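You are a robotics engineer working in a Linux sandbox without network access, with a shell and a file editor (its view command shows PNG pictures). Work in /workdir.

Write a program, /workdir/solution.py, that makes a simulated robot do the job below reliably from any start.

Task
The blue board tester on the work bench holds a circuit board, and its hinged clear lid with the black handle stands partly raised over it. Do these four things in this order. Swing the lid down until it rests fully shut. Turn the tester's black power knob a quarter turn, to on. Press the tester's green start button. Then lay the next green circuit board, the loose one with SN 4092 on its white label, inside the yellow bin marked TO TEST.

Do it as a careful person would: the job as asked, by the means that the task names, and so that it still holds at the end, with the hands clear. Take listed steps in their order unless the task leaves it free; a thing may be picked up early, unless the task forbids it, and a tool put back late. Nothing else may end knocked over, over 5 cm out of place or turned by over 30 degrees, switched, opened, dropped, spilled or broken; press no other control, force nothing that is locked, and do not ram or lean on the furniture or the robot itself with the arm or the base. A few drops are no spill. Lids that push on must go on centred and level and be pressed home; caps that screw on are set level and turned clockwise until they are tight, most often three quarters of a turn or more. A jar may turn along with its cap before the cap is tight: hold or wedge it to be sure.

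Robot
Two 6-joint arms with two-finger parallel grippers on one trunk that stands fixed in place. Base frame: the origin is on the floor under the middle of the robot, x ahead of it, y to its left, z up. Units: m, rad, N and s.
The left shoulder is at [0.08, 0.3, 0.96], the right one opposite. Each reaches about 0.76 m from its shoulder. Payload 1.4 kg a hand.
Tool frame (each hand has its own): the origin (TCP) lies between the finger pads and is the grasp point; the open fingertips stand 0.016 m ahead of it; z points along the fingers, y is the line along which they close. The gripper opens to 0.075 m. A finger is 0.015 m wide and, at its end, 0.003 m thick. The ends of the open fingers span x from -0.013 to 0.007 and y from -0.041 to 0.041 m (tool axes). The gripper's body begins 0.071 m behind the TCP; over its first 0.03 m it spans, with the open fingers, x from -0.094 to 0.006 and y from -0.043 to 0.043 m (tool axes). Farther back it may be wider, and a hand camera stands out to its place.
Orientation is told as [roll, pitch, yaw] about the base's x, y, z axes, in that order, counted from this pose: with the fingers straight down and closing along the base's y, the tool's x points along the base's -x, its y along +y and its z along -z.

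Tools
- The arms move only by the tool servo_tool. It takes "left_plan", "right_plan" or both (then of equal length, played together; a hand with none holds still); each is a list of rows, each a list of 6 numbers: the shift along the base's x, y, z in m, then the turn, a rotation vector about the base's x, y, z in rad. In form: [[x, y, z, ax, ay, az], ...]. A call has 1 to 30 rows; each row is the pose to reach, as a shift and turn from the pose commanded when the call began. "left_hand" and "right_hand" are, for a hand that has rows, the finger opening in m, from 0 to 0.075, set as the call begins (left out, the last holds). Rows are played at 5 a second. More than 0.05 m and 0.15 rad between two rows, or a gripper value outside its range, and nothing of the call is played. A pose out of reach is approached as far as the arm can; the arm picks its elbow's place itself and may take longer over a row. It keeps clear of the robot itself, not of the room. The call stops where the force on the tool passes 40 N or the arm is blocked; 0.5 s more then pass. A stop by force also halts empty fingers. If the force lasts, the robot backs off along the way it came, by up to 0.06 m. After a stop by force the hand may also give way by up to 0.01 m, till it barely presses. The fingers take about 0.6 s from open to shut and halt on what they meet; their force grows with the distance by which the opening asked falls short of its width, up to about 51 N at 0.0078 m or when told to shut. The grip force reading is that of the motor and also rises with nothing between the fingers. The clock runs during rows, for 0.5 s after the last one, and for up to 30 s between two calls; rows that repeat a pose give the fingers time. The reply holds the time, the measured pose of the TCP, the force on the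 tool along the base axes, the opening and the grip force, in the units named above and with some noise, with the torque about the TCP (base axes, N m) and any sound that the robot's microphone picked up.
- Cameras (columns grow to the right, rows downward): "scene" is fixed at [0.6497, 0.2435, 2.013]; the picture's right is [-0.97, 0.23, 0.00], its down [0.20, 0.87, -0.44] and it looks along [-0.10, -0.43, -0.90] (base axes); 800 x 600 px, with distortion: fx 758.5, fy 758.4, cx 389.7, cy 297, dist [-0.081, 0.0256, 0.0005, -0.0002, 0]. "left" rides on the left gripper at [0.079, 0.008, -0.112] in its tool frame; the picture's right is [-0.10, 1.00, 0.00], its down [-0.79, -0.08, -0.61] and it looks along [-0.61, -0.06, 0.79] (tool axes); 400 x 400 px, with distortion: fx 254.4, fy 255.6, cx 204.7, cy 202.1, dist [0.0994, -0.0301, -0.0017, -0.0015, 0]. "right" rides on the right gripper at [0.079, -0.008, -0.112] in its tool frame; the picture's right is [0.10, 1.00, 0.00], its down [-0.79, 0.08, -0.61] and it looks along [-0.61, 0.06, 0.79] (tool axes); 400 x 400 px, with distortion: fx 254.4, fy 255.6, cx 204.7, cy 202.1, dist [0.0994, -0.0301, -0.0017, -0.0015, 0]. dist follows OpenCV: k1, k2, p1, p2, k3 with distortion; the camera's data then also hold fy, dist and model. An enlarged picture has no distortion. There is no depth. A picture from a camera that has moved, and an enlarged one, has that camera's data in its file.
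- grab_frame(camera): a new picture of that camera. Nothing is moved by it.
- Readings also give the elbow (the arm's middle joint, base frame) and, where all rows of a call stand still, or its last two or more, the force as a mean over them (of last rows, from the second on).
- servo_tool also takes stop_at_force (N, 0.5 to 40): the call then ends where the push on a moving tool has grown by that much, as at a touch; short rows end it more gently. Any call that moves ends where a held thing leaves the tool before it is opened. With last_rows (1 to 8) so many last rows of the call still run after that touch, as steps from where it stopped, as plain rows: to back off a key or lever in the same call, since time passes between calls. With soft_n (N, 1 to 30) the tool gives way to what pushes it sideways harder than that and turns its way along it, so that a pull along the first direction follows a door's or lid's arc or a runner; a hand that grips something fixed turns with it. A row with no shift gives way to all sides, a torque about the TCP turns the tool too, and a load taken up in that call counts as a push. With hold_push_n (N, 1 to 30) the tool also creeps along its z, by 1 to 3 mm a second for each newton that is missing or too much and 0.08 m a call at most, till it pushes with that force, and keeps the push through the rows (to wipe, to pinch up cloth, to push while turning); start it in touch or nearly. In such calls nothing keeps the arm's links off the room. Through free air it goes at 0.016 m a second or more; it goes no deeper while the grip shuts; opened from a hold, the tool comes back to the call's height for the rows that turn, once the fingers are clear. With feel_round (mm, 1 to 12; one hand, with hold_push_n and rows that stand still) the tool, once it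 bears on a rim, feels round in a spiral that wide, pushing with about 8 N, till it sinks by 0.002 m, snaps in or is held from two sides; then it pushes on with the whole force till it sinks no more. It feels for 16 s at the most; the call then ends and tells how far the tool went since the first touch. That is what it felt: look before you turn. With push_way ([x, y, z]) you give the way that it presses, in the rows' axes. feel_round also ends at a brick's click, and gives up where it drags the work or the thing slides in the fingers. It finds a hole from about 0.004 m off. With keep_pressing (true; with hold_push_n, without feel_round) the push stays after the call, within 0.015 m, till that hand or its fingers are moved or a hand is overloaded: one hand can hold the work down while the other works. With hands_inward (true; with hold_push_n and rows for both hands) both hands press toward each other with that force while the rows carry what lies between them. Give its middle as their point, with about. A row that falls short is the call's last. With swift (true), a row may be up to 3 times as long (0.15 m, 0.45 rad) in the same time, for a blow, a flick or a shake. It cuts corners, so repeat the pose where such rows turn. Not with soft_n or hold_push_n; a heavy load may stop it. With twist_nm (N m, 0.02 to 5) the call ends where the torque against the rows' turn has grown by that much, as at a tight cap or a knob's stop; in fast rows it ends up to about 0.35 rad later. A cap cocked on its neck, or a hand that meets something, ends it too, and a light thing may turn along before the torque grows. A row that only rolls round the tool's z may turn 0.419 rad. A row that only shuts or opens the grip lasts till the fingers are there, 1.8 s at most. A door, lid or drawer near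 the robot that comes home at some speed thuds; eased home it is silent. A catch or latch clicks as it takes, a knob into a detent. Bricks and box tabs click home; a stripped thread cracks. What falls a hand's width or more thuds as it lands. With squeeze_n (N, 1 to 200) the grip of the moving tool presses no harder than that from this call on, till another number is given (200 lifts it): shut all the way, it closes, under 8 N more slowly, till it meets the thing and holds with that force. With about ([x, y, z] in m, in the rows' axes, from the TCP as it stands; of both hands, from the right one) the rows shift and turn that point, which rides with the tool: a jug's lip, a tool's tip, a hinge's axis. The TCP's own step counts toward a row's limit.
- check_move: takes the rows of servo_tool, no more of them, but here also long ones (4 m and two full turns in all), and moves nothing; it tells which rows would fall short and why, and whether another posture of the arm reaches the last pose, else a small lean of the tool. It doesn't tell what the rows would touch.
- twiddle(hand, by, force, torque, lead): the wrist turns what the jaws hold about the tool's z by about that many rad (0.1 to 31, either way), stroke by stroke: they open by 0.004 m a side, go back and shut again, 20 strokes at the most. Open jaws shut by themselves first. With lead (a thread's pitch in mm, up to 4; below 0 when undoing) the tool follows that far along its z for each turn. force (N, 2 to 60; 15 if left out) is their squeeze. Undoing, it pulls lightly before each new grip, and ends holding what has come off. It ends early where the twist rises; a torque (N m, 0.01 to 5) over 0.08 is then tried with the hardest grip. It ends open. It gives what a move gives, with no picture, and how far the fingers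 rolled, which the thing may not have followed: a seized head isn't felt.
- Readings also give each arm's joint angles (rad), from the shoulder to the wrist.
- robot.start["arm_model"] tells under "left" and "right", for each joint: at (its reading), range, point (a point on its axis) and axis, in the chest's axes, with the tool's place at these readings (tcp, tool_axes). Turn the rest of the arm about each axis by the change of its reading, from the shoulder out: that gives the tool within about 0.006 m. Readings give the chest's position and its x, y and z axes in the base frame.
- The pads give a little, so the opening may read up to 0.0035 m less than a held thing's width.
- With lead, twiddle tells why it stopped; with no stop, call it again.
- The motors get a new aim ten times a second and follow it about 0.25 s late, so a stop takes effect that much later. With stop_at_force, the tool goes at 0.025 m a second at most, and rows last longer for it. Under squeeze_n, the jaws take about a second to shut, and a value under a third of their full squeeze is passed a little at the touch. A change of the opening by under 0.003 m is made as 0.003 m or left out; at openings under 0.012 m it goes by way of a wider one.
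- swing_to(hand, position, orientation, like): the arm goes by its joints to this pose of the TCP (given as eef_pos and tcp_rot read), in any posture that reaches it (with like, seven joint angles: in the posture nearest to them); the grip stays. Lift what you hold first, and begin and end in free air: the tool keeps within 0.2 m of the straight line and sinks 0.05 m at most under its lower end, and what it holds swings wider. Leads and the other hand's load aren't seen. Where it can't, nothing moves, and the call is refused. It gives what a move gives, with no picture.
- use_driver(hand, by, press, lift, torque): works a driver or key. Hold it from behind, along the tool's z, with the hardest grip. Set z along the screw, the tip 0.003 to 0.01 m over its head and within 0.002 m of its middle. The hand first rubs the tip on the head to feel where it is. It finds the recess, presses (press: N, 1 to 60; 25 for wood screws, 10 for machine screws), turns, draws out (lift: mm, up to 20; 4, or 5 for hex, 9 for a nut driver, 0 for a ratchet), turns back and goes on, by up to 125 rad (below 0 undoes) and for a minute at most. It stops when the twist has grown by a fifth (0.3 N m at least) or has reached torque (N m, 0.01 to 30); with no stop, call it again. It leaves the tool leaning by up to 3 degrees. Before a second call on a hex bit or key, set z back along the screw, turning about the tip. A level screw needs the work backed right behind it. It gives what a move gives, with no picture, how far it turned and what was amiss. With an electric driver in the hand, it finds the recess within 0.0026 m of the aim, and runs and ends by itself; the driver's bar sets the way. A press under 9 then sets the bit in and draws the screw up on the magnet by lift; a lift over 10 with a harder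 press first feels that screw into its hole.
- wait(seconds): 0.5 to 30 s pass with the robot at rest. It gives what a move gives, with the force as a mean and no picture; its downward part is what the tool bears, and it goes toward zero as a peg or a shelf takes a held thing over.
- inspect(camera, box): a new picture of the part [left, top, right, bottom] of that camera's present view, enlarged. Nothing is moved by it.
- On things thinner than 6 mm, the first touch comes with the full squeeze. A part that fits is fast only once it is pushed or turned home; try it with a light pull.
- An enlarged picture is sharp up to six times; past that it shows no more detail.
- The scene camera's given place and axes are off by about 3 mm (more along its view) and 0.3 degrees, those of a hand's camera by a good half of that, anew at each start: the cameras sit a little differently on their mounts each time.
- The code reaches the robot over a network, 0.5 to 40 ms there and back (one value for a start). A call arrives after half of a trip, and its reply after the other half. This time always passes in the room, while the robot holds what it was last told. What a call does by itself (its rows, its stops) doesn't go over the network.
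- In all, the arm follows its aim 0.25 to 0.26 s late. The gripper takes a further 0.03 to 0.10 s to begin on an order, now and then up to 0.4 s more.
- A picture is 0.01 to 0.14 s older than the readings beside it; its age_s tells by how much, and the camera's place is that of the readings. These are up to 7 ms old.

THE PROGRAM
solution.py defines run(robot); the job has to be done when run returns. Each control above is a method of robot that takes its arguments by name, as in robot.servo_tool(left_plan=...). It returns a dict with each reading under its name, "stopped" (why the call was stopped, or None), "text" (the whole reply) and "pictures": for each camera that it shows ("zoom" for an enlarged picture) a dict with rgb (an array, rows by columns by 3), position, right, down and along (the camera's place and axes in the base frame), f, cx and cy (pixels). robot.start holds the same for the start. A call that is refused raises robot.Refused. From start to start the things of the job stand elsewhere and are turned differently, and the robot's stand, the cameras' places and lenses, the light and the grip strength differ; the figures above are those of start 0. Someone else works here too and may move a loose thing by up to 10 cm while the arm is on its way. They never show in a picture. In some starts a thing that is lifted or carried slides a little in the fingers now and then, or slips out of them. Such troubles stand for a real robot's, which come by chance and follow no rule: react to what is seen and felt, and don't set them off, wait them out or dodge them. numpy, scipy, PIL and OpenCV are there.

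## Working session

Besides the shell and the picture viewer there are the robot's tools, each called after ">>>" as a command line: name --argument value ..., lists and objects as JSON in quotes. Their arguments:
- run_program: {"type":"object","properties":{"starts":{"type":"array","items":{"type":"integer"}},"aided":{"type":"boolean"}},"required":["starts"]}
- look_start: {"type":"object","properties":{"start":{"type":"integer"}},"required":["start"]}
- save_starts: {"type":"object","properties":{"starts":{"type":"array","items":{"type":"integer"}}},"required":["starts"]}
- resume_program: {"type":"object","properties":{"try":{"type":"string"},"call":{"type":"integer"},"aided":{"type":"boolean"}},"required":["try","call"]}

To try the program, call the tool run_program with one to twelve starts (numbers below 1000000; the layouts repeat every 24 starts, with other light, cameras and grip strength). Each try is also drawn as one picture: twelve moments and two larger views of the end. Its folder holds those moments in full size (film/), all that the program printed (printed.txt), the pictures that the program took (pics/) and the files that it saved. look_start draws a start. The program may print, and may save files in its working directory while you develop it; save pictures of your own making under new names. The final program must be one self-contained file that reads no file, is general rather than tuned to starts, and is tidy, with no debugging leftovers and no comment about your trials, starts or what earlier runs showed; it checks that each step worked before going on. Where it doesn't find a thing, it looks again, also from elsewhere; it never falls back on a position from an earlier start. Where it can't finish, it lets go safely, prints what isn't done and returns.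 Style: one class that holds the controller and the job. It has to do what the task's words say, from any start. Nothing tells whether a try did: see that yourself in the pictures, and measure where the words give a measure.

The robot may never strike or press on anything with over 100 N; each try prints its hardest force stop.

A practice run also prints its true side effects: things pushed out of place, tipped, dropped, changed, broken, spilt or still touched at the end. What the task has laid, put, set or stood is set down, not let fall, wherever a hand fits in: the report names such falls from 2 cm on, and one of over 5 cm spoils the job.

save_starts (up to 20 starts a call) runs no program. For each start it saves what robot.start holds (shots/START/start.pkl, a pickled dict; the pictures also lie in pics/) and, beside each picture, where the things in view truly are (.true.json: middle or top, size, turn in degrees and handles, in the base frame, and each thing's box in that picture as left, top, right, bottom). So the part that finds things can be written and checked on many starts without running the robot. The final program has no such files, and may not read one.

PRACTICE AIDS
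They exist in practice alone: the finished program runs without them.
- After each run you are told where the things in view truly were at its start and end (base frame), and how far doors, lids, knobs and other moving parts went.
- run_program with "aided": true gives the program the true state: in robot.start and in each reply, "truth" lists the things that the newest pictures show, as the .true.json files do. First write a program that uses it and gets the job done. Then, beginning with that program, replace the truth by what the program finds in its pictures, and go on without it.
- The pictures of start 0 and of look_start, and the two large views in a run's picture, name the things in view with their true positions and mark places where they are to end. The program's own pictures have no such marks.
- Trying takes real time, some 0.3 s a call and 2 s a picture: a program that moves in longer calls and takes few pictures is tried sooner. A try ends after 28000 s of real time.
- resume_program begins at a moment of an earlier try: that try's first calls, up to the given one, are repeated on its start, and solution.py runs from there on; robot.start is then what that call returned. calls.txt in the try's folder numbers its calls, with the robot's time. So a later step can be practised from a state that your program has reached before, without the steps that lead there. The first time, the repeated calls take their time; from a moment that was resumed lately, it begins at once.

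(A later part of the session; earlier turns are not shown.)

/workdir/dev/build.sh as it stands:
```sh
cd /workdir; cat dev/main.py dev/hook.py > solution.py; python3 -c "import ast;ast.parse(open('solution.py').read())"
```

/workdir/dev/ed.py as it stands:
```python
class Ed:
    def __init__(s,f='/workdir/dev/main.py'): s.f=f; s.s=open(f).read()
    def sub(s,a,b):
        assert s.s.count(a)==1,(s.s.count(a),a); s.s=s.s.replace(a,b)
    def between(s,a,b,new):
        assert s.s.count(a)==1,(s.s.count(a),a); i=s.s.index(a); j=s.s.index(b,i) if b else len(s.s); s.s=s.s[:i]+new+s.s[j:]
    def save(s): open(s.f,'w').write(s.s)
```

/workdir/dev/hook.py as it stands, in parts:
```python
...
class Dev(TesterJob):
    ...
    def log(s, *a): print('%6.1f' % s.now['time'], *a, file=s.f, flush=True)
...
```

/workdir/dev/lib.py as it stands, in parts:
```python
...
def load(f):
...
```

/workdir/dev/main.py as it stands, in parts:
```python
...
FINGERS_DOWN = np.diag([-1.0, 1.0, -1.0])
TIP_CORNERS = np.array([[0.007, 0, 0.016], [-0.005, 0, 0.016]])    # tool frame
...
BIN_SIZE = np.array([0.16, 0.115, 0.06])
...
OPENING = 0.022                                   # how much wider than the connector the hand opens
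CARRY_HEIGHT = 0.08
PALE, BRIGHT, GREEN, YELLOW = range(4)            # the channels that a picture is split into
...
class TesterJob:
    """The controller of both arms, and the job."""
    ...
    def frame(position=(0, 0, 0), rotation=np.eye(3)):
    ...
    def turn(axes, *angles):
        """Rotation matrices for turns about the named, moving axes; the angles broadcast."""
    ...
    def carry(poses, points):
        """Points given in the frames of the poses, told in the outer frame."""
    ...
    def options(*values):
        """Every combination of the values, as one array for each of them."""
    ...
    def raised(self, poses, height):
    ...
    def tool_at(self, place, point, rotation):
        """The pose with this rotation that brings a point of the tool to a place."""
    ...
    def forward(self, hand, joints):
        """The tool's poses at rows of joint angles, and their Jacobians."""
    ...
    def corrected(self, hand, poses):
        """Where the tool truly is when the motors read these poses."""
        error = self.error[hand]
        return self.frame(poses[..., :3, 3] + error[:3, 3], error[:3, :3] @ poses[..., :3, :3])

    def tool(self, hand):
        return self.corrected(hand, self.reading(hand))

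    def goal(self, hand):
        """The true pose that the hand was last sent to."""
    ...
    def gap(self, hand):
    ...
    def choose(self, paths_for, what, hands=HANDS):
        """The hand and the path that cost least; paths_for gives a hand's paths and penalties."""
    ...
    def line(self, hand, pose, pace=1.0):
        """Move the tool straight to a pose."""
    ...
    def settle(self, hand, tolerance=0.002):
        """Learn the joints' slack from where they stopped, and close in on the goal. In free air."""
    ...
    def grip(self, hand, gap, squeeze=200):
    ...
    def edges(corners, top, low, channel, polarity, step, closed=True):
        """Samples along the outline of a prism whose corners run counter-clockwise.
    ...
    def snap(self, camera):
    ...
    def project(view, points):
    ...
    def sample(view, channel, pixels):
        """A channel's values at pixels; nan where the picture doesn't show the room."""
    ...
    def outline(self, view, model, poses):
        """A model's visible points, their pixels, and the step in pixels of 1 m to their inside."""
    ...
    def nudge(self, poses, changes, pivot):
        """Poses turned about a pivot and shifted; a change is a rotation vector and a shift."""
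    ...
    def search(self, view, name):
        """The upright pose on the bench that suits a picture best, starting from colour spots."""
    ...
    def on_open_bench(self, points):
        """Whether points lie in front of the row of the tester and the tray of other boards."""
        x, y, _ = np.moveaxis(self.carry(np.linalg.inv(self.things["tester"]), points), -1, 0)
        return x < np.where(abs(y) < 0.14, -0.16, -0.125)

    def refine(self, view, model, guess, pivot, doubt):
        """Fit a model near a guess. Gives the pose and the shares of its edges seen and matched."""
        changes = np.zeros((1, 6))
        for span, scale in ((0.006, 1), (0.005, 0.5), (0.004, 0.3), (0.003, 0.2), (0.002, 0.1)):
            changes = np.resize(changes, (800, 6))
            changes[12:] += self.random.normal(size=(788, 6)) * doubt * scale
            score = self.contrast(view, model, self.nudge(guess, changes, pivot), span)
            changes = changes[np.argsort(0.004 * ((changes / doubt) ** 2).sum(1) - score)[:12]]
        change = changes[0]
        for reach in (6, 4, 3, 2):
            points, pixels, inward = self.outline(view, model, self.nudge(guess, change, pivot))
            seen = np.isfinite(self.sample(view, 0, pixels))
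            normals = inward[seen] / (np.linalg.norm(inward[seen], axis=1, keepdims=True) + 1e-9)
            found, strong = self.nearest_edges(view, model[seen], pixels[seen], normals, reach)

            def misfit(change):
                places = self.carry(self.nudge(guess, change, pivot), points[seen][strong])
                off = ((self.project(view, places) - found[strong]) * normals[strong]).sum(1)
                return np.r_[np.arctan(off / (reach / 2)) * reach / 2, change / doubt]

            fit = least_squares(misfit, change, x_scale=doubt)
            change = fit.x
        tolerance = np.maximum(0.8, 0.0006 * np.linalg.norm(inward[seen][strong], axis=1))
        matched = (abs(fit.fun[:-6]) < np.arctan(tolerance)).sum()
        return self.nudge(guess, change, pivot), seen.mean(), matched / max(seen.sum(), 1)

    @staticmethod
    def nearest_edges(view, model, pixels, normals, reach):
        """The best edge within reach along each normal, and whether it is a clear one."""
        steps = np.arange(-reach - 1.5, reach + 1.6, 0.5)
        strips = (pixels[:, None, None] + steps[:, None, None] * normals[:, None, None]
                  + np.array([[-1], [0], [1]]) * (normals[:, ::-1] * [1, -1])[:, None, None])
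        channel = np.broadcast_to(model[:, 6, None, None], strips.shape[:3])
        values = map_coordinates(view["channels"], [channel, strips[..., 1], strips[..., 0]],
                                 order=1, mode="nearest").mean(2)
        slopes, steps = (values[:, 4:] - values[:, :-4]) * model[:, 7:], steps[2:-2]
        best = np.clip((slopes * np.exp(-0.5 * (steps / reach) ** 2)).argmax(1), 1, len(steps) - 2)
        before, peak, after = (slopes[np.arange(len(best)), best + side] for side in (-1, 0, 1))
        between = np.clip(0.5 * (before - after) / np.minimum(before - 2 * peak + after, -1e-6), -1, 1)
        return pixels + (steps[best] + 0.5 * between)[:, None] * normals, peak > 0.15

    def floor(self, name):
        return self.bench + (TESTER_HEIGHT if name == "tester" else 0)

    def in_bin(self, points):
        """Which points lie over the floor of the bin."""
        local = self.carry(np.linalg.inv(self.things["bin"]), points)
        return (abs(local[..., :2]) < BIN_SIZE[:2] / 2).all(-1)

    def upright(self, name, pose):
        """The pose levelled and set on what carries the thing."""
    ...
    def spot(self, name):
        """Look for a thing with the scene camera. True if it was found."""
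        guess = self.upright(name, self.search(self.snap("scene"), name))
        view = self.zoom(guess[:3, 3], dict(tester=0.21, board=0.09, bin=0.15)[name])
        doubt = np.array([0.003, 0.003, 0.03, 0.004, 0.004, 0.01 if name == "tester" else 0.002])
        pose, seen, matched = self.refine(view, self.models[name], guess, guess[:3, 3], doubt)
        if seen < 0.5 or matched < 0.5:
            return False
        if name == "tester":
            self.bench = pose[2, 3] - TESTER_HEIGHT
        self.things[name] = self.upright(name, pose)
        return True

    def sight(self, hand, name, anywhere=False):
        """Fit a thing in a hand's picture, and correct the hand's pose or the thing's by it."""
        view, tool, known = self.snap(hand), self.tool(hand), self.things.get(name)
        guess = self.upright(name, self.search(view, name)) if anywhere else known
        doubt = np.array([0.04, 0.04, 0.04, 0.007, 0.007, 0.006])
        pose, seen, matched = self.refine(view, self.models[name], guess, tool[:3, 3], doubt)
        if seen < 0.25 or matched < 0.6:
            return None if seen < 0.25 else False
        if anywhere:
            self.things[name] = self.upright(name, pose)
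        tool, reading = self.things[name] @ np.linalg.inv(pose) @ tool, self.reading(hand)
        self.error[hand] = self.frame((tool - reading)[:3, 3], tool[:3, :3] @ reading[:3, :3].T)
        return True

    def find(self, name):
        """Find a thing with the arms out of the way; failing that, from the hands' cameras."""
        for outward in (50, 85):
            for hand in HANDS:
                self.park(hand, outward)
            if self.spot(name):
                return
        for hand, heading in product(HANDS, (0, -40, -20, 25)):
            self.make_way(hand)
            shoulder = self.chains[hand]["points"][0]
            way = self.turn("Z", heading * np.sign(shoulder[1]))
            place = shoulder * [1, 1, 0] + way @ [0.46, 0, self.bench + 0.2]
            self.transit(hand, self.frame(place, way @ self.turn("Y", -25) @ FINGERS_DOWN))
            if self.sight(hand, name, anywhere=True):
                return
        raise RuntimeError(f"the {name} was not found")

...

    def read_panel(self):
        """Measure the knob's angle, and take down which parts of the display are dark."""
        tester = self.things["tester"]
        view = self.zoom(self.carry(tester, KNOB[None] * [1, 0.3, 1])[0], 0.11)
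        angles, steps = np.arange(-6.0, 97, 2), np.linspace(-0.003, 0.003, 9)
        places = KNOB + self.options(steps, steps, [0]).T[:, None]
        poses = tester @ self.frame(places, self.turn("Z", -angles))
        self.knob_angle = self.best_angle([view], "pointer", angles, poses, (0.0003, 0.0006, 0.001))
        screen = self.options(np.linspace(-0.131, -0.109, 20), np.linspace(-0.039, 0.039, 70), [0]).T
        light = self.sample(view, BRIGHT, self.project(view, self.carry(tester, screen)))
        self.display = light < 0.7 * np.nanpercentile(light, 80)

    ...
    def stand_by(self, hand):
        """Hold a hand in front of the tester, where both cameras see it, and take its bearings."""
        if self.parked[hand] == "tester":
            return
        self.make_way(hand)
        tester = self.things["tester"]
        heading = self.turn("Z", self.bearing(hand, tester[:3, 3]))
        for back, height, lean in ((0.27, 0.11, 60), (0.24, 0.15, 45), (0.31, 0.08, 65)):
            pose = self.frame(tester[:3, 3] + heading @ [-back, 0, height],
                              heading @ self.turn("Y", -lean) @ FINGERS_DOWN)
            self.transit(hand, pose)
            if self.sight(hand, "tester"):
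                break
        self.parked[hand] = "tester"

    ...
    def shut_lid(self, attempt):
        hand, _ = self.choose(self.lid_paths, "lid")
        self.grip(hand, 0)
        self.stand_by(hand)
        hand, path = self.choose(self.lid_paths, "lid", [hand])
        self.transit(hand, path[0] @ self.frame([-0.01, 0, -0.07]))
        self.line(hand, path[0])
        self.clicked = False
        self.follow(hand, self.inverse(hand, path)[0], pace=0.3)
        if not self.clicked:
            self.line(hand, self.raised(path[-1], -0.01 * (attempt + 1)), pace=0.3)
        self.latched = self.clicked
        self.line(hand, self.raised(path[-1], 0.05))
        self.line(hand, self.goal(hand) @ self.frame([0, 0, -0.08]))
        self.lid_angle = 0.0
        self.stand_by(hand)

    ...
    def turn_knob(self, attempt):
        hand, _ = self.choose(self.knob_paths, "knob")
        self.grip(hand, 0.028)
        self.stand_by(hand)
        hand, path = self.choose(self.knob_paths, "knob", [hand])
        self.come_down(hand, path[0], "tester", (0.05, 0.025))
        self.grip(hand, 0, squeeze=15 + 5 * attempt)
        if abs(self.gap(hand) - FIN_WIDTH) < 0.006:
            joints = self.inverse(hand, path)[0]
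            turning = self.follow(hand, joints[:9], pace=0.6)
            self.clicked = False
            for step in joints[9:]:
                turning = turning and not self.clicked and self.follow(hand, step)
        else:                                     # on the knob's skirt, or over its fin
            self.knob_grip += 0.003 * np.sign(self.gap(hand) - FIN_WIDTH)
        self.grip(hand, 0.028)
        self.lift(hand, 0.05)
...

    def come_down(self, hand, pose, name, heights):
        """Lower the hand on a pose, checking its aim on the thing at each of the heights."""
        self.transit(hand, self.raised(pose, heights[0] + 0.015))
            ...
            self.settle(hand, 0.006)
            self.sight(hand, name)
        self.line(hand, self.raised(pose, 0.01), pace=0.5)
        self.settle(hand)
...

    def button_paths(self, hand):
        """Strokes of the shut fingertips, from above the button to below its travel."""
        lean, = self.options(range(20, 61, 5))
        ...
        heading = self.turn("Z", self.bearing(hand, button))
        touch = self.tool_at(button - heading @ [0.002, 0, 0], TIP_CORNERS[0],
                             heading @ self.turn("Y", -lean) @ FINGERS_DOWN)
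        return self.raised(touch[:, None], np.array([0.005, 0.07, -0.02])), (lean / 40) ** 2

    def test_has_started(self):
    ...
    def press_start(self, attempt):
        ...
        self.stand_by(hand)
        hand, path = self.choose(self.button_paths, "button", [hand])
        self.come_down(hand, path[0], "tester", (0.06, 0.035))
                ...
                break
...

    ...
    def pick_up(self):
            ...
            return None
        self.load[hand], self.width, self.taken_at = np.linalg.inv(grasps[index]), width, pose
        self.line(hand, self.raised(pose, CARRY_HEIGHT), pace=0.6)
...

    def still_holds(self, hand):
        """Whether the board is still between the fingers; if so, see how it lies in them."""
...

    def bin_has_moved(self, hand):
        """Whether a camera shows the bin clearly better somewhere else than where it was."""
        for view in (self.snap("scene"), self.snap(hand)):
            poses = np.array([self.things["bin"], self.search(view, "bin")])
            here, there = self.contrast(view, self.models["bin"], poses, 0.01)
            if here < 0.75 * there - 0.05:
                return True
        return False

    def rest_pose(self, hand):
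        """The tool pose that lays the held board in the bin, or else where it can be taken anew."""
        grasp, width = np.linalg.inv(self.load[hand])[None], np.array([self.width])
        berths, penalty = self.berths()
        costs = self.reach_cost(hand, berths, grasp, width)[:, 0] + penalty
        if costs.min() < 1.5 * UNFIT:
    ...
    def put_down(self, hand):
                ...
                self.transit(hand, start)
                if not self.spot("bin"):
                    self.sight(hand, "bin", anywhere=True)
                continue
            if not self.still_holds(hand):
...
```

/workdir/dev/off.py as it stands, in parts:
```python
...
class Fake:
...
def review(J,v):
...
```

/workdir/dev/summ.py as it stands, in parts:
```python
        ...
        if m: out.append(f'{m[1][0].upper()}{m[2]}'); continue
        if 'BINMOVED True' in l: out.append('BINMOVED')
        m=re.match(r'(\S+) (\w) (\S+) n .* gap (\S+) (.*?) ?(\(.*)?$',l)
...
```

View /workdir/dev/m.png

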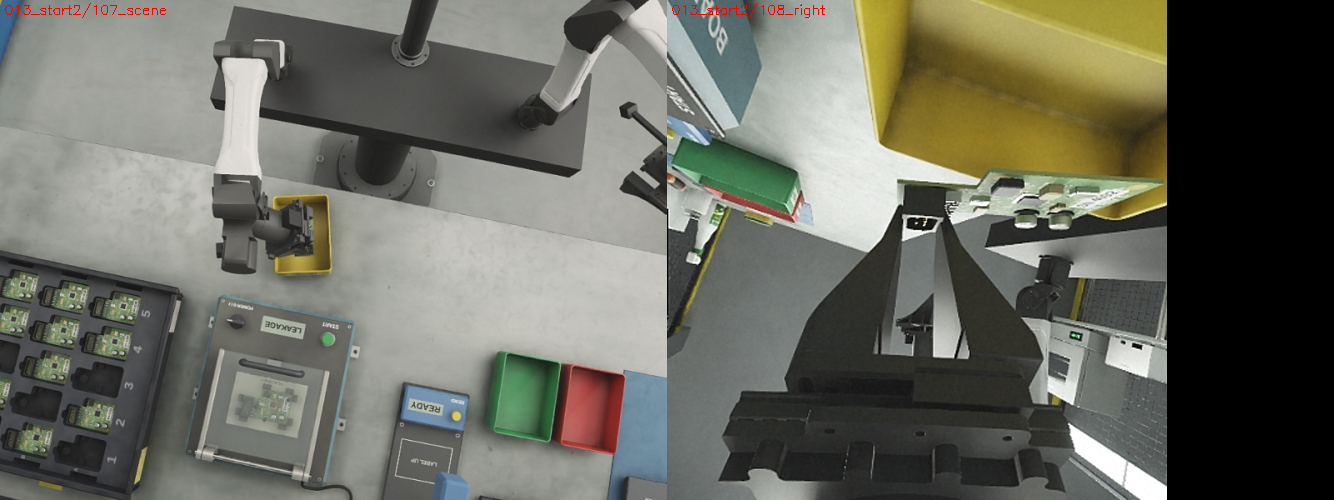

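```bash
cd /workdir; python3 - <<'EOF'
import sys; sys.path.insert(0,'dev')
from ed import Ed
e=Ed()
e.between('''        for reach in (6, 4, 3, 2):''','''    def floor(self''','''        for reach in (6, 4, 3, 2):
            points, normals, found = self.nearest_edges(
                view, model, self.nudge(guess, change, pivot), reach)

            def misfit(change):
                pixels = self.project(view, self.carry(self.nudge(guess, change, pivot), points))
                off = ((pixels - found) * normals).sum(1)
                return np.r_[np.arctan(off / (reach / 2)) * reach / 2, change / doubt]

            change = least_squares(misfit, change, x_scale=doubt).x
        pose = self.nudge(guess, change, pivot)
        seen = np.isfinite(self.sample(view, 0, self.outline(view, model, pose)[1]))
        points, _, found = self.nearest_edges(view, model, pose, 3)
        off = np.linalg.norm(self.project(view, self.carry(pose, points)) - found, axis=1)
        scale = view["focal"][0] / np.linalg.norm((pose - view["camera"])[:3, 3])
        return pose, seen.mean(), (off < max(1.2, 0.0012 * scale)).sum() / max(seen.sum(), 1)

    def nearest_edges(self, view, model, pose, reach):
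        """A model's points that have a clear edge within reach, their normals, and those edges."""
        points, pixels, inward = self.outline(view, model, pose)
        seen = np.isfinite(self.sample(view, 0, pixels))
        model, points, pixels, inward = model[seen], points[seen], pixels[seen], inward[seen]
        normals = inward / (np.linalg.norm(inward, axis=1, keepdims=True) + 1e-9)
        steps = np.arange(-reach - 1.5, reach + 1.6, 0.5)
        strips = (pixels[:, None, None] + steps[:, None, None] * normals[:, None, None]
                  + np.array([[-1], [0], [1]]) * (normals[:, ::-1] * [1, -1])[:, None, None])
        channel = np.broadcast_to(model[:, 6, None, None], strips.shape[:3])
        values = map_coordinates(view["channels"], [channel, strips[..., 1], strips[..., 0]],
                                 order=1, mode="nearest").mean(2)
        slopes, steps = (values[:, 4:] - values[:, :-4]) * model[:, 7:], steps[2:-2]
        best = np.clip((slopes * np.exp(-0.5 * (steps / reach) ** 2)).argmax(1), 1, len(steps) - 2)
        before, peak, after = (slopes[np.arange(len(best)), best + side] for side in (-1, 0, 1))
        between = np.clip(0.5 * (before - after) / np.minimum(before - 2 * peak + after, -1e-6), -1, 1)
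        found, clear = pixels + (steps[best] + 0.5 * between)[:, None] * normals, peak > 0.15
        return points[clear], normals[clear], found[clear]

''')
e.sub('''    def in_bin(self, points):
        """Which points lie over the floor of the bin."""''','''    def in_bin(self, points, margin=0.0):
        """Which points lie over the floor of the bin."""''')
e.sub("< BIN_SIZE[:2] / 2).all(-1)","< BIN_SIZE[:2] / 2 + margin).all(-1)")
e.sub("if seen < 0.5 or matched < 0.5:","if seen < 0.5 or matched < 0.55:")
e.between('''    def sight(self''','''    def find(self''','''    def sight(self, hand, name, anywhere=False):
        """The pose at which a hand's camera sees a thing, or None. With anywhere, it searches too."""
        view, tcp = self.snap(hand), self.tool(hand)[:3, 3]
        guesses = [self.things[name]] if name in self.things else []
        guesses += [self.upright(name, self.search(view, name))] if anywhere else []
        doubt = np.array([0.04, 0.04, 0.04, 0.007, 0.007, 0.006])
        fits = [self.refine(view, self.models[name], guess, tcp, doubt) for guess in guesses]
        pose, seen, matched = max(fits, key=lambda fit: fit[1] * fit[2] ** 2)
        return pose if seen > 0.2 and matched > (0.5 if name == "board" else 0.65) else None

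    def take_bearings(self, hand, name, leeway):
        """Correct a hand's pose by a known thing. False unless that is seen within the leeway."""
        pose, tool = self.sight(hand, name, anywhere=name == "board"), self.tool(hand)
        if pose is None:
            return False
        truly, reading = self.things[name] @ np.linalg.inv(pose) @ tool, self.reading(hand)
        if np.linalg.norm((truly - tool)[:2, 3]) > leeway or abs(truly - tool)[:3, :3].max() > 0.17:
            return False
        self.error[hand] = self.frame((truly - reading)[:3, 3], truly[:3, :3] @ reading[:3, :3].T)
        return True

''')
e.sub('''            if self.sight(hand, name, anywhere=True):
                return
''','''            pose = self.sight(hand, name, anywhere=True)
            if pose is not None:
                self.things[name] = self.upright(name, pose)
                return
''')
e.sub('''            if self.sight(hand, "tester"):''','''            if self.take_bearings(hand, "tester", 0.03):''')
e.sub("def come_down(self, hand, pose, name, heights):","def come_down(self, hand, pose, heights):")
e.sub("checking its aim on the thing at each","checking its aim on the tester at each")
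e.sub("            self.sight(hand, name)\n",'            self.take_bearings(hand, "tester", 0.015)\n')
e.s=e.s.replace('path[0], "tester", (','path[0], (')
e.sub('''        touch = self.tool_at(button - heading @ [0.002, 0, 0], TIP_CORNERS[0],
                             heading @ self.turn("Y", -lean) @ FINGERS_DOWN)
        return self.raised(touch[:, None], np.array([0.005, 0.07, -0.02])), (lean / 40) ** 2
''','''        stroke = np.array([[0, 0, 0.07], [0, 0, 0.004], [-0.009, 0, -0.024]]) @ heading.T
        rotations = heading @ self.turn("Y", -lean[:, None]) @ FINGERS_DOWN
        return self.tool_at(button + stroke, TIP_CORNERS[0], rotations), (lean / 40) ** 2
''')
e.sub('''        """Strokes of the shut fingertips, from above the button to below its travel."""''','''        """Strokes of the shut fingertips; they slant back, as the wrist gives way forward."""''')
e.between('''        hand, path = self.choose(self.button_paths, "button", [hand])''','''        self.stand_by(hand)

    # --------------------------------------------------------------- the board''','''        hand, (clear, start, end) = self.choose(self.button_paths, "button", [hand])
        self.come_down(hand, start, (0.06, 0.035))
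        self.clicked = False
        for beyond in np.arange(3 + attempt) * 0.35:
            pose = self.frame(beyond * (end - start)[:3, 3]) @ end
            if not self.line(hand, pose, pace=0.6) or self.clicked:
                break
        self.pressed = self.clicked
        self.line(hand, clear)
''')
e.between('''        error = self.error[hand]
        if not (self.sight(hand, "board")''','''        self.load[hand], self.width, self.taken_at''','''        error = self.error[hand]
        if not self.close_in(hand, pose, width):
            self.error[hand] = error
            self.grip(hand, width + OPENING)
            self.line(hand, self.raised(pose, CARRY_HEIGHT + 0.02))
            return None
''')
e.sub('''    def still_holds(self''','''    def close_in(self, hand, pose, width):
        """Come down on the connector and grip it. False if the board isn't where it was seen."""
        if not self.take_bearings(hand, "board", 0.025):
            return False
        for height in (0.065, 0.03):
            self.line(hand, self.raised(pose, height))
        if not self.take_bearings(hand, "board", 0.01):
            return False
        self.line(hand, self.raised(pose, 0.014), pace=0.5)
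        self.settle(hand)
        self.line(hand, pose, pace=0.4)
        self.grip(hand, 0, squeeze=25)
        return abs(self.gap(hand) - width) < 0.007

    def still_holds(self''')
e.between('''    def bin_has_moved(''','''    def rest_pose(''','''    def bin_has_moved(self, hand):
        """Whether a camera shows a patch of yellow beside the place where the bin stood."""
        steps = np.arange(-0.2, 0.2, 0.005)
        ground = self.carry(self.things["bin"], self.options(steps, steps, [0]).T)
        ground = ground[self.on_open_bench(ground)]
        for view in (self.snap("scene"), self.snap(hand)):
            eye = view["camera"][:3, 3]
            rise = np.linspace(0, BIN_SIZE[2], 8)[:, None, None] / (eye[2] - self.bench)
            beside = ground[~self.in_bin(ground + rise * (eye - ground), 0.015).any(0)]
            if (self.sample(view, YELLOW, self.project(view, beside)) > 1).sum() > 60:
                return True
        return False

''')
e.sub('''        return x < np.where(abs(y) < 0.14, -0.16, -0.125)''','''        return (x > -0.44) & (x < np.where(abs(y) < 0.14, -0.16, -0.125))''')
e.sub('''                if not self.spot("bin"):
                    self.sight(hand, "bin", anywhere=True)
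''','''                if not self.spot("bin"):
                    raise RuntimeError("the bin has been moved out of sight")
''')
e.save()
h=Ed('/workdir/dev/hook.py')
h.between("    def sight(s","    def read_panel","""    def take_bearings(s, hand, name, leeway):
        r = super().take_bearings(hand, name, leeway); e = s.error[hand]
        s.log('  ERROR', r, e[:3, 3] * 1e3, np.degrees(Rotation.from_matrix(e[:3, :3]).as_rotvec())); return r
""")
h.save()
EOF
sed -i "s/if 'BINMOVED True' in l: out.append('BINMOVED')/if 'BINMOVED True' in l: out.append('BINMOVED')\n        if 'ERROR False' in l: out.append('REJECT')/" dev/summ.py
bash dev/build.sh; cd dev; python3 p1.py | head -5; sed -n '/def pick_up/,/def close_in/p' main.py; cat > v7.py <<'EOF'
from off import *
import glob,re
rng=np.random.default_rng(0)
for d in sorted(glob.glob('../runs/01[03]_*')):
    fs=[f for f in sorted(glob.glob(d+'/fit_*.pkl'))]; Fs=[pickle.load(open(f,'rb')) for f in fs]
    Fs=[F for F in Fs if F['name']=='board' and F['view']['hand'] and F['doubt'][0]>.07]
    if not Fs: continue
    F=Fs[-1]; J=TesterJob(Fake(0)); J.things=dict(F['things']); J.bench=J.things['tester'][2,3]-.075; hv=review(J,F['view'])
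    ps=sorted(glob.glob(d+'/pics/*.png')); last=[p for p in ps if p.endswith(('left.png','right.png'))][-1]; sc=[p for p in ps if p<last and 'scene' in p][-1]; sv=J.view(load(sc))
    out=[]
    for shift in (0,.008,.03,.05,.05,.08,.1):
        a=rng.uniform(0,6.28); J.things['bin']=J.frame(shift*np.array([np.cos(a),np.sin(a),0]))@F['things']['bin']
        steps = np.arange(-0.2, 0.2, 0.005); ground = J.carry(J.things["bin"], J.options(steps, steps, [0]).T); ground = ground[J.on_open_bench(ground)]; n=[]
        for view in (sv,hv):
            eye = view["camera"][:3, 3]; rise = np.linspace(0, BIN_SIZE[2], 8)[:, None, None] / (eye[2] - J.bench)
            beside = ground[~J.in_bin(ground + rise * (eye - ground), 0.015).any(0)]; n.append(int((J.sample(view, YELLOW, J.project(view, beside)) > 1).sum()))
        out.append(f'{shift}:{n}')
    print(d[8:],*out)
EOF
python3 v7.py
```

```text
 3 -0.25 | lid r 0.8 [100  70   0  24] elbow 0.68 | knob r 3.8 [47 20 35] elbow 0.83 | btn r 4.1 [50] elbow 0.63 0.5s
 0 -0.20 | lid r 0.9 [100  70   0  24] elbow 0.59 | knob r 3.9 [54  5 31] elbow 0.61 | btn r 3.0 [55] elbow 0.82 0.5s
 2 -0.15 | lid r 1.3 [105  70   0  24] elbow 0.62 | knob r 4.2 [54  5 31] elbow 0.56 | btn r 3.5 [55] elbow 0.57 0.5s
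11 -0.10 | lid r 2.0 [110  70   0  24] elbow 0.50 | knob r 5.5 [54  5 35] elbow 0.63 | btn l 3.6 [60] elbow 0.47 0.5s
 1 0.15 | lid l 1.3 [105  70   0  24] elbow 0.62 | knob l 6.0 [54 35 35] elbow 0.35 | btn l 1.7 [50] elbow 0.81 0.5s
    def pick_up(self):
        """Take the board by its connector. Gives the hand that holds it, or None."""
        grasps, widths, _ = self.grasps()
        board = self.things["board"]
        costs = np.array([self.route_costs(hand, board[None])[0] for hand in HANDS])
        if costs.min() >= 3 * UNFIT:
            raise RuntimeError("the board can't be reached where it lies")
        side, index = np.unravel_index(costs.argmin(), costs.shape)
        hand, pose, width = HANDS[side], board @ grasps[index], widths[index]
        self.make_way(hand)
        self.grip(hand, width + OPENING)
        self.transit(hand, self.raised(pose @ self.frame([0.01, 0, -0.06]), 0.065))
        error = self.error[hand]
        if not self.close_in(hand, pose, width):
            self.error[hand] = error
            self.grip(hand, width + OPENING)
            self.line(hand, self.raised(pose, CARRY_HEIGHT + 0.02))
            return None
        self.load[hand], self.width, self.taken_at = np.linalg.inv(grasps[index]), width, pose
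        self.line(hand, self.raised(pose, CARRY_HEIGHT), pace=0.6)
        return hand

    def close_in(self, hand, pose, width):
010_start1 0:[0, 0] 0.008:[0, 0] 0.03:[61, 10] 0.05:[174, 204] 0.05:[191, 118] 0.08:[287, 536] 0.1:[483, 754]
010_start22 0:[0, 0] 0.008:[0, 0] 0.03:[46, 73] 0.05:[194, 235] 0.05:[114, 222] 0.08:[330, 466] 0.1:[317, 585]
010_start3 0:[0, 0] 0.008:[0, 0] 0.03:[30, 28] 0.05:[152, 192] 0.05:[98, 69] 0.08:[278, 332] 0.1:[232, 412]
013_start1 0:[0, 0] 0.008:[0, 0] 0.03:[93, 1] 0.05:[221, 88] 0.05:[137, 213] 0.08:[291, 524] 0.1:[371, 646]
013_start11 0:[0, 0] 0.008:[0, 0] 0.03:[66, 0] 0.05:[198, 104] 0.05:[131, 533] 0.08:[262, 175] 0.1:[501, 378]
013_start15 0:[0, 0] 0.008:[0, 0] 0.03:[36, 0] 0.05:[132, 4] 0.05:[88, 34] 0.08:[296, 2] 0.1:[153, 153]
013_start17 0:[0, 0] 0.008:[0, 0] 0.03:[39, 0] 0.05:[144, 10] 0.05:[40, 77] 0.08:[319, 52] 0.1:[265, 160]
013_start2 0:[0, 0] 0.008:[0, 0] 0.03:[35, 0] 0.05:[216, 108] 0.05:[108, 13] 0.08:[155, 37] 0.1:[225, 315]
013_start22 0:[0, 0] 0.008:[0, 0] 0.03:[28, 101] 0.05:[112, 219] 0.05:[176, 48] 0.08:[125, 415] 0.1:[290, 530]
```

```bash
cd /workdir; sed -i 's/> 1).sum() > 60:/> 1).sum() > 30:/' dev/main.py; bash dev/build.sh
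```

```text
(no output)
```

>>> run_program --starts '[4,5,6,7,8,9,10,12,13,14]' --aided true

```text
start 4: the program ran to its end; ended at 161 s after 91 calls; force stops 0; side effects: none; picture: runs/014_start4/film.png
truly, at the start (base frame, m): tester lid middle [0.812, 0.15, 1.056], turned to 35.0 degrees (shut 0.0, open 100.0); tester power switch middle [0.647, 0.06, 0.966], turned to 0.0 degrees (shut 0.0, open 90.0); green start button middle [0.645, 0.24, 0.961], slid to -0.0 (shut 0.0, open 0.004); circuit board middle [0.472, 0.261, 0.887], turned 67.0 degrees; test bin top [0.495, -0.008, 0.884], turned 122.0 degrees; to test bin middle [0.495, -0.008, 0.91], turned 122.0 degrees; circuit board middle [0.668, -0.198, 0.918], turned 179.0 degrees; circuit board middle [0.668, -0.31, 0.918], turned 180.0 degrees; circuit board middle [0.668, -0.422, 0.918], turned -180.0 degrees
truly, at the end (base frame, m): tester lid middle [0.793, 0.15, 0.998], turned to 0.0 degrees (shut 0.0, open 100.0); tester power switch middle [0.647, 0.06, 0.966], turned to 89.9 degrees (shut 0.0, open 90.0); green start button middle [0.645, 0.24, 0.961], slid to -0.0 (shut 0.0, open 0.004); circuit board middle [0.514, -0.011, 0.891], turned 24.0 degrees; test bin top [0.494, -0.008, 0.884], turned 122.0 degrees; white near button middle [0.394, -0.73, 0.904], slid to -0.0 (shut 0.0, open 0.004); black far button middle [0.394, -0.78, 0.904], slid to -0.0 (shut 0.0, open 0.004); drive switch middle [0.495, -0.735, 0.909], turned to 0.0 degrees (shut 0.0, open 90.0); clamp switch middle [0.495, -0.81, 0.909], turned to 0.0 degrees (shut 0.0, open 90.0)
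truly, parts that move: tester lid turns from 0 (shut) to 100 (open) degrees: 35 at the start, -0 to 35 on the way, 0 at the end; tester power switch turns from 0 (shut) to 90 (open) degrees: 0 at the start, 0 to 89.9 on the way, 89.9 at the end; green start button slides from 0 (shut) to 4 (open) mm: -0 at the start, -0 to 3.2 on the way, -0 at the end; yellow read button slides from 0 (shut) to 4 (open) mm: -0 at the start, -0 to -0 on the way, -0 at the end; white near button slides from 0 (shut) to 4 (open) mm: -0 at the start, -0 to -0 on the way, -0 at the end; black far button slides from 0 (shut) to 4 (open) mm: -0 at the start, -0 to -0 on the way, -0 at the end; drive switch turns from 0 (shut) to 90 (open) degrees: 0 at the start, 0 to 0 on the way, 0 at the end; clamp switch turns from 0 (shut) to 90 (open) degrees: 0 at the start, 0 to 0 on the way, 0 at the end
sim 160 s real 295 s

start 5: the program ran to its end; ended at 166 s after 93 calls; force stops 0; side effects: none; picture: runs/014_start5/film.png
truly, at the start (base frame, m): tester lid middle [0.812, 0.15, 1.056], turned to 35.0 degrees (shut 0.0, open 100.0); tester power switch middle [0.647, 0.06, 0.966], turned to 0.0 degrees (shut 0.0, open 90.0); green start button middle [0.645, 0.24, 0.961], slid to -0.0 (shut 0.0, open 0.004); circuit board middle [0.459, 0.179, 0.887], turned -92.0 degrees; test bin top [0.391, -0.079, 0.884], turned 100.0 degrees; to test bin middle [0.391, -0.079, 0.91], turned 100.0 degrees; circuit board middle [0.668, -0.198, 0.918], turned 179.0 degrees; circuit board middle [0.668, -0.31, 0.918], turned 180.0 degrees; circuit board middle [0.668, -0.422, 0.918], turned -180.0 degrees; circuit board middle [0.741, -0.198, 0.918], turned -179.0 degrees
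truly, at the end (base frame, m): tester lid middle [0.793, 0.15, 0.998], turned to -0.0 degrees (shut 0.0, open 100.0); tester power switch middle [0.647, 0.06, 0.966], turned to 89.5 degrees (shut 0.0, open 90.0); green start button middle [0.645, 0.24, 0.961], slid to -0.0 (shut 0.0, open 0.004); circuit board middle [0.392, -0.08, 0.891], turned 175.0 degrees; test bin top [0.391, -0.079, 0.884], turned 100.0 degrees; white near button middle [0.394, -0.73, 0.904], slid to -0.0 (shut 0.0, open 0.004); black far button middle [0.394, -0.78, 0.904], slid to -0.0 (shut 0.0, open 0.004); drive switch middle [0.495, -0.735, 0.909], turned to 0.0 degrees (shut 0.0, open 90.0); clamp switch middle [0.495, -0.81, 0.909], turned to 0.0 degrees (shut 0.0, open 90.0)
truly, parts that move: tester lid turns from 0 (shut) to 100 (open) degrees: 35 at the start, -0 to 35 on the way, -0 at the end; tester power switch turns from 0 (shut) to 90 (open) degrees: 0 at the start, 0 to 89.5 on the way, 89.5 at the end; green start button slides from 0 (shut) to 4 (open) mm: -0 at the start, -0 to 3.8 on the way, -0 at the end; white near button slides from 0 (shut) to 4 (open) mm: -0 at the start, -0 to -0 on the way, -0 at the end; black far button slides from 0 (shut) to 4 (open) mm: -0 at the start, -0 to -0 on the way, -0 at the end; drive switch turns from 0 (shut) to 90 (open) degrees: 0 at the start, 0 to 0 on the way, 0 at the end; clamp switch turns from 0 (shut) to 90 (open) degrees: 0 at the start, 0 to 0 on the way, 0 at the end; yellow read button slides from 0 (shut) to 4 (open) mm: -0 at the start, -0 to -0 on the way, -0 at the end
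sim 165 s real 307 s

start 6: the program ran to its end; ended at 165 s after 97 calls; force stops 0; side effects: none; picture: runs/014_start6/film.png
truly, at the start (base frame, m): tester lid middle [0.812, 0.15, 1.056], turned to 35.0 degrees (shut 0.0, open 100.0); tester power switch middle [0.647, 0.06, 0.966], turned to 0.0 degrees (shut 0.0, open 90.0); green start button middle [0.645, 0.24, 0.961], slid to -0.0 (shut 0.0, open 0.004); circuit board middle [0.445, 0.292, 0.887], turned -160.0 degrees; test bin top [0.398, 0.083, 0.884], turned 65.0 degrees; to test bin middle [0.398, 0.083, 0.91], turned 65.0 degrees; circuit board middle [0.668, -0.198, 0.918], turned 179.0 degrees; circuit board middle [0.668, -0.31, 0.918], turned 180.0 degrees; circuit board middle [0.668, -0.422, 0.918], turned -180.0 degrees
truly, at the end (base frame, m): tester lid middle [0.793, 0.15, 0.998], turned to 0.0 degrees (shut 0.0, open 100.0); tester power switch middle [0.647, 0.06, 0.966], turned to 90.0 degrees (shut 0.0, open 90.0); green start button middle [0.645, 0.24, 0.961], slid to -0.0 (shut 0.0, open 0.004); circuit board middle [0.416, 0.103, 0.891], turned 154.0 degrees; test bin top [0.398, 0.083, 0.884], turned 65.0 degrees; white near button middle [0.394, -0.73, 0.904], slid to -0.0 (shut 0.0, open 0.004); black far button middle [0.394, -0.78, 0.904], slid to -0.0 (shut 0.0, open 0.004); drive switch middle [0.495, -0.735, 0.909], turned to 0.0 degrees (shut 0.0, open 90.0); to test bin middle [0.398, 0.083, 0.91], turned 65.0 degrees; clamp switch middle [0.495, -0.81, 0.909], turned to 0.0 degrees (shut 0.0, open 90.0)
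truly, parts that move: tester lid turns from 0 (shut) to 100 (open) degrees: 35 at the start, -0 to 35 on the way, 0 at the end; tester power switch turns from 0 (shut) to 90 (open) degrees: 0 at the start, 0 to 90 on the way, 90 at the end; green start button slides from 0 (shut) to 4 (open) mm: -0 at the start, -0 to 3 on the way, -0 at the end; yellow read button slides from 0 (shut) to 4 (open) mm: -0 at the start, -0 to -0 on the way, -0 at the end; white near button slides from 0 (shut) to 4 (open) mm: -0 at the start, -0 to -0 on the way, -0 at the end; black far button slides from 0 (shut) to 4 (open) mm: -0 at the start, -0 to -0 on the way, -0 at the end; drive switch turns from 0 (shut) to 90 (open) degrees: 0 at the start, 0 to 0 on the way, 0 at the end; clamp switch turns from 0 (shut) to 90 (open) degrees: 0 at the start, 0 to 0 on the way, 0 at the end
sim 164 s real 302 s

start 7: the program ran to its end; ended at 164 s after 95 calls; force stops 0; side effects: none; picture: runs/014_start7/film.png
truly, at the start (base frame, m): tester lid middle [0.812, -0.2, 1.056], turned to 35.0 degrees (shut 0.0, open 100.0); tester power switch middle [0.647, -0.29, 0.966], turned to 0.0 degrees (shut 0.0, open 90.0); green start button middle [0.645, -0.11, 0.961], slid to -0.0 (shut 0.0, open 0.004); circuit board middle [0.434, -0.121, 0.887], turned 19.0 degrees; test bin top [0.387, -0.358, 0.884], turned -70.0 degrees; to test bin middle [0.387, -0.358, 0.91], turned -70.0 degrees; passed bin middle [0.68, 0.3, 0.91], turned -180.0 degrees; rework bin middle [0.68, 0.435, 0.91], turned -180.0 degrees
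truly, at the end (base frame, m): tester lid middle [0.793, -0.2, 0.998], turned to 0.0 degrees (shut 0.0, open 100.0); tester power switch middle [0.647, -0.29, 0.966], turned to 90.0 degrees (shut 0.0, open 90.0); green start button middle [0.645, -0.11, 0.961], slid to -0.0 (shut 0.0, open 0.004); circuit board middle [0.393, -0.368, 0.891], turned 19.0 degrees; test bin top [0.387, -0.358, 0.884], turned -71.0 degrees; to test bin middle [0.387, -0.358, 0.91], turned -71.0 degrees
truly, parts that move: tester lid turns from 0 (shut) to 100 (open) degrees: 35 at the start, -0 to 35 on the way, 0 at the end; tester power switch turns from 0 (shut) to 90 (open) degrees: 0 at the start, 0 to 90 on the way, 90 at the end; green start button slides from 0 (shut) to 4 (open) mm: -0 at the start, -0 to 2.9 on the way, -0 at the end; yellow read button slides from 0 (shut) to 4 (open) mm: -0 at the start, -0 to -0 on the way, -0 at the end
sim 162 s real 300 s

start 8: the program ran to its end; ended at 264 s after 141 calls; force stops 0; side effects: none; picture: runs/014_start8/film.png
truly, at the start (base frame, m): tester lid middle [0.812, -0.25, 1.056], turned to 35.0 degrees (shut 0.0, open 100.0); tester power switch middle [0.647, -0.34, 0.966], turned to 0.0 degrees (shut 0.0, open 90.0); green start button middle [0.645, -0.16, 0.961], slid to -0.0 (shut 0.0, open 0.004); circuit board middle [0.482, 0.104, 0.887], turned -73.0 degrees; test bin top [0.492, -0.138, 0.884], turned -16.0 degrees; to test bin middle [0.492, -0.138, 0.91], turned -16.0 degrees; passed bin middle [0.68, 0.25, 0.91], turned -180.0 degrees; rework bin middle [0.68, 0.385, 0.91], turned -180.0 degrees
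truly, at the end (base frame, m): tester lid middle [0.793, -0.25, 0.998], turned to 0.0 degrees (shut 0.0, open 100.0); tester power switch middle [0.647, -0.34, 0.966], turned to 90.0 degrees (shut 0.0, open 90.0); green start button middle [0.645, -0.16, 0.961], slid to -0.0 (shut 0.0, open 0.004); circuit board middle [0.49, -0.131, 0.891], turned 75.0 degrees; test bin top [0.492, -0.138, 0.884], turned -15.0 degrees; to test bin middle [0.492, -0.138, 0.91], turned -15.0 degrees
truly, parts that move: tester lid turns from 0 (shut) to 100 (open) degrees: 35 at the start, -0 to 35 on the way, 0 at the end; tester power switch turns from 0 (shut) to 90 (open) degrees: 0 at the start, 0 to 90 on the way, 90 at the end; green start button slides from 0 (shut) to 4 (open) mm: -0 at the start, -0 to 2.3 on the way, -0 at the end; yellow read button slides from 0 (shut) to 4 (open) mm: -0 at the start, -0 to -0 on the way, -0 at the end
sim 263 s real 504 s

start 9: the program ran to its end; ended at 166 s after 96 calls; force stops 0; side effects: none; picture: runs/014_start9/film.png
truly, at the start (base frame, m): tester lid middle [0.812, -0.15, 1.056], turned to 35.0 degrees (shut 0.0, open 100.0); tester power switch middle [0.647, -0.24, 0.966], turned to 0.0 degrees (shut 0.0, open 90.0); green start button middle [0.645, -0.06, 0.961], slid to -0.0 (shut 0.0, open 0.004); circuit board middle [0.404, -0.228, 0.887], turned 70.0 degrees; test bin top [0.434, -0.404, 0.884], turned -84.0 degrees; to test bin middle [0.434, -0.404, 0.91], turned -84.0 degrees; passed bin middle [0.68, 0.35, 0.91], turned -180.0 degrees; yellow read button middle [0.745, 0.222, 0.914], slid to -0.0 (shut 0.0, open 0.004); rework bin middle [0.68, 0.485, 0.91], turned -180.0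 degrees
truly, at the end (base frame, m): tester lid middle [0.793, -0.15, 0.998], turned to 0.0 degrees (shut 0.0, open 100.0); tester power switch middle [0.647, -0.24, 0.966], turned to 90.0 degrees (shut 0.0, open 90.0); green start button middle [0.645, -0.06, 0.961], slid to -0.0 (shut 0.0, open 0.004); circuit board middle [0.438, -0.429, 0.891], turned 7.0 degrees; test bin top [0.434, -0.404, 0.884], turned -83.0 degrees; to test bin middle [0.434, -0.404, 0.91], turned -83.0 degrees
truly, parts that move: tester lid turns from 0 (shut) to 100 (open) degrees: 35 at the start, -0 to 35 on the way, 0 at the end; tester power switch turns from 0 (shut) to 90 (open) degrees: 0 at the start, 0 to 90 on the way, 90 at the end; green start button slides from 0 (shut) to 4 (open) mm: -0 at the start, -0 to 2.6 on the way, -0 at the end; yellow read button slides from 0 (shut) to 4 (open) mm: -0 at the start, -0 to -0 on the way, -0 at the end
sim 166 s real 309 s

start 10: the program ran to its end; ended at 178 s after 101 calls; force stops 0; side effects: none; picture: runs/014_start10/film.png
truly, at the start (base frame, m): tester lid middle [0.812, 0.15, 1.056], turned to 35.0 degrees (shut 0.0, open 100.0); tester power switch middle [0.647, 0.06, 0.966], turned to 0.0 degrees (shut 0.0, open 90.0); green start button middle [0.645, 0.24, 0.961], slid to -0.0 (shut 0.0, open 0.004); circuit board middle [0.379, 0.255, 0.887], turned -24.0 degrees; test bin top [0.455, -0.076, 0.884], turned -173.0 degrees; to test bin middle [0.455, -0.076, 0.91], turned -173.0 degrees; circuit board middle [0.668, -0.198, 0.918], turned 179.0 degrees; circuit board middle [0.668, -0.31, 0.918], turned 180.0 degrees; circuit board middle [0.668, -0.422, 0.918], turned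 -180.0 degrees
truly, at the end (base frame, m): tester lid middle [0.793, 0.15, 0.998], turned to -0.0 degrees (shut 0.0, open 100.0); tester power switch middle [0.647, 0.06, 0.966], turned to 90.0 degrees (shut 0.0, open 90.0); green start button middle [0.645, 0.24, 0.961], slid to -0.0 (shut 0.0, open 0.004); circuit board middle [0.436, -0.103, 0.891], turned -80.0 degrees; test bin top [0.456, -0.078, 0.884], turned -173.0 degrees; white near button middle [0.394, -0.73, 0.904], slid to -0.0 (shut 0.0, open 0.004); black far button middle [0.394, -0.78, 0.904], slid to -0.0 (shut 0.0, open 0.004); drive switch middle [0.495, -0.735, 0.909], turned to 0.0 degrees (shut 0.0, open 90.0); clamp switch middle [0.495, -0.81, 0.909], turned to 0.0 degrees (shut 0.0, open 90.0)
truly, parts that move: tester lid turns from 0 (shut) to 100 (open) degrees: 35 at the start, -0 to 35 on the way, -0 at the end; tester power switch turns from 0 (shut) to 90 (open) degrees: 0 at the start, 0 to 90 on the way, 90 at the end; green start button slides from 0 (shut) to 4 (open) mm: -0 at the start, -0 to 4 on the way, -0 at the end; white near button slides from 0 (shut) to 4 (open) mm: -0 at the start, -0 to -0 on the way, -0 at the end; black far button slides from 0 (shut) to 4 (open) mm: -0 at the start, -0 to -0 on the way, -0 at the end; drive switch turns from 0 (shut) to 90 (open) degrees: 0 at the start, 0 to 0 on the way, 0 at the end; clamp switch turns from 0 (shut) to 90 (open) degrees: 0 at the start, 0 to 0 on the way, 0 at the end
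sim 177 s real 322 s

start 12: the program ran to its end; ended at 176 s after 99 calls; force stops 0; side effects: none; picture: runs/014_start12/film.png
truly, at the start (base frame, m): tester lid middle [0.812, 0.15, 1.056], turned to 35.0 degrees (shut 0.0, open 100.0); tester power switch middle [0.647, 0.06, 0.966], turned to 0.0 degrees (shut 0.0, open 90.0); green start button middle [0.645, 0.24, 0.961], slid to -0.0 (shut 0.0, open 0.004); circuit board middle [0.372, -0.02, 0.887], turned -87.0 degrees; test bin top [0.525, -0.06, 0.884], turned 91.0 degrees; to test bin middle [0.525, -0.06, 0.91], turned 91.0 degrees; circuit board middle [0.668, -0.198, 0.918], turned 179.0 degrees; circuit board middle [0.668, -0.31, 0.918], turned 180.0 degrees; circuit board middle [0.668, -0.422, 0.918], turned -180.0 degrees
truly, at the end (base frame, m): tester lid middle [0.793, 0.15, 0.998], turned to -0.0 degrees (shut 0.0, open 100.0); tester power switch middle [0.647, 0.06, 0.966], turned to 90.0 degrees (shut 0.0, open 90.0); green start button middle [0.645, 0.24, 0.961], slid to -0.0 (shut 0.0, open 0.004); circuit board middle [0.528, -0.035, 0.891], turned -177.0 degrees; test bin top [0.525, -0.06, 0.884], turned 91.0 degrees; white near button middle [0.394, -0.73, 0.904], slid to -0.0 (shut 0.0, open 0.004); drive switch middle [0.495, -0.735, 0.909], turned to 0.0 degrees (shut 0.0, open 90.0)
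truly, parts that move: tester lid turns from 0 (shut) to 100 (open) degrees: 35 at the start, -0 to 35 on the way, -0 at the end; tester power switch turns from 0 (shut) to 90 (open) degrees: 0 at the start, 0 to 90 on the way, 90 at the end; green start button slides from 0 (shut) to 4 (open) mm: -0 at the start, -0 to 4 on the way, -0 at the end; white near button slides from 0 (shut) to 4 (open) mm: -0 at the start, -0 to -0 on the way, -0 at the end; drive switch turns from 0 (shut) to 90 (open) degrees: 0 at the start, 0 to 0 on the way, 0 at the end; clamp switch turns from 0 (shut) to 90 (open) degrees: 0 at the start, 0 to 0 on the way, 0 at the end; yellow read button slides from 0 (shut) to 4 (open) mm: -0 at the start, -0 to -0 on the way, -0 at the end
sim 175 s real 332 s

start 13: the program ran to its end; ended at 170 s after 96 calls; force stops 0; side effects: none; picture: runs/014_start13/film.png
truly, at the start (base frame, m): tester lid middle [0.812, -0.15, 1.056], turned to 35.0 degrees (shut 0.0, open 100.0); tester power switch middle [0.647, -0.24, 0.966], turned to 0.0 degrees (shut 0.0, open 90.0); green start button middle [0.645, -0.06, 0.961], slid to -0.0 (shut 0.0, open 0.004); circuit board middle [0.452, -0.045, 0.887], turned 63.0 degrees; test bin top [0.459, -0.219, 0.884], turned -26.0 degrees; to test bin middle [0.459, -0.219, 0.91], turned -26.0 degrees; passed bin middle [0.68, 0.35, 0.91], turned -180.0 degrees; circuit board middle [0.668, -0.498, 0.918], turned 179.0 degrees; yellow read button middle [0.745, 0.222, 0.914], slid to -0.0 (shut 0.0, open 0.004); rework bin middle [0.68, 0.485, 0.91], turned -180.0 degrees
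truly, at the end (base frame, m): tester lid middle [0.793, -0.15, 0.998], turned to 0.0 degrees (shut 0.0, open 100.0); tester power switch middle [0.647, -0.24, 0.966], turned to 90.0 degrees (shut 0.0, open 90.0); green start button middle [0.645, -0.06, 0.961], slid to -0.0 (shut 0.0, open 0.004); circuit board middle [0.471, -0.226, 0.891], turned 64.0 degrees; test bin top [0.459, -0.219, 0.884], turned -26.0 degrees; to test bin middle [0.459, -0.219, 0.91], turned -26.0 degrees
truly, parts that move: tester lid turns from 0 (shut) to 100 (open) degrees: 35 at the start, -0 to 35 on the way, 0 at the end; tester power switch turns from 0 (shut) to 90 (open) degrees: 0 at the start, 0 to 90 on the way, 90 at the end; green start button slides from 0 (shut) to 4 (open) mm: -0 at the start, -0 to 2 on the way, -0 at the end; yellow read button slides from 0 (shut) to 4 (open) mm: -0 at the start, -0 to -0 on the way, -0 at the end
sim 169 s real 320 s

start 14: the program ran to its end; ended at 162 s after 94 calls; force stops 0; side effects: none; picture: runs/014_start14/film.png
truly, at the start (base frame, m): tester lid middle [0.812, -0.25, 1.056], turned to 35.0 degrees (shut 0.0, open 100.0); tester power switch middle [0.647, -0.34, 0.966], turned to 0.0 degrees (shut 0.0, open 90.0); green start button middle [0.645, -0.16, 0.961], slid to -0.0 (shut 0.0, open 0.004); circuit board middle [0.373, -0.072, 0.887], turned 179.0 degrees; test bin top [0.468, -0.288, 0.884], turned 138.0 degrees; to test bin middle [0.468, -0.288, 0.91], turned 138.0 degrees; rework bin middle [0.68, 0.385, 0.91], turned -180.0 degrees; circuit board middle [0.668, -0.598, 0.918], turned 179.0 degrees
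truly, at the end (base frame, m): tester lid middle [0.793, -0.25, 0.998], turned to 0.0 degrees (shut 0.0, open 100.0); tester power switch middle [0.647, -0.34, 0.966], turned to 89.8 degrees (shut 0.0, open 90.0); green start button middle [0.645, -0.16, 0.961], slid to -0.0 (shut 0.0, open 0.004); circuit board middle [0.449, -0.288, 0.891], turned -132.0 degrees; test bin top [0.468, -0.288, 0.884], turned 138.0 degrees; to test bin middle [0.468, -0.288, 0.91], turned 138.0 degrees
truly, parts that move: tester lid turns from 0 (shut) to 100 (open) degrees: 35 at the start, -0 to 35 on the way, 0 at the end; tester power switch turns from 0 (shut) to 90 (open) degrees: 0 at the start, 0 to 89.8 on the way, 89.8 at the end; green start button slides from 0 (shut) to 4 (open) mm: -0 at the start, -0 to 2.4 on the way, -0 at the end; yellow read button slides from 0 (shut) to 4 (open) mm: -0 at the start, -0 to -0 on the way, -0 at the end
sim 161 s real 298 s
```

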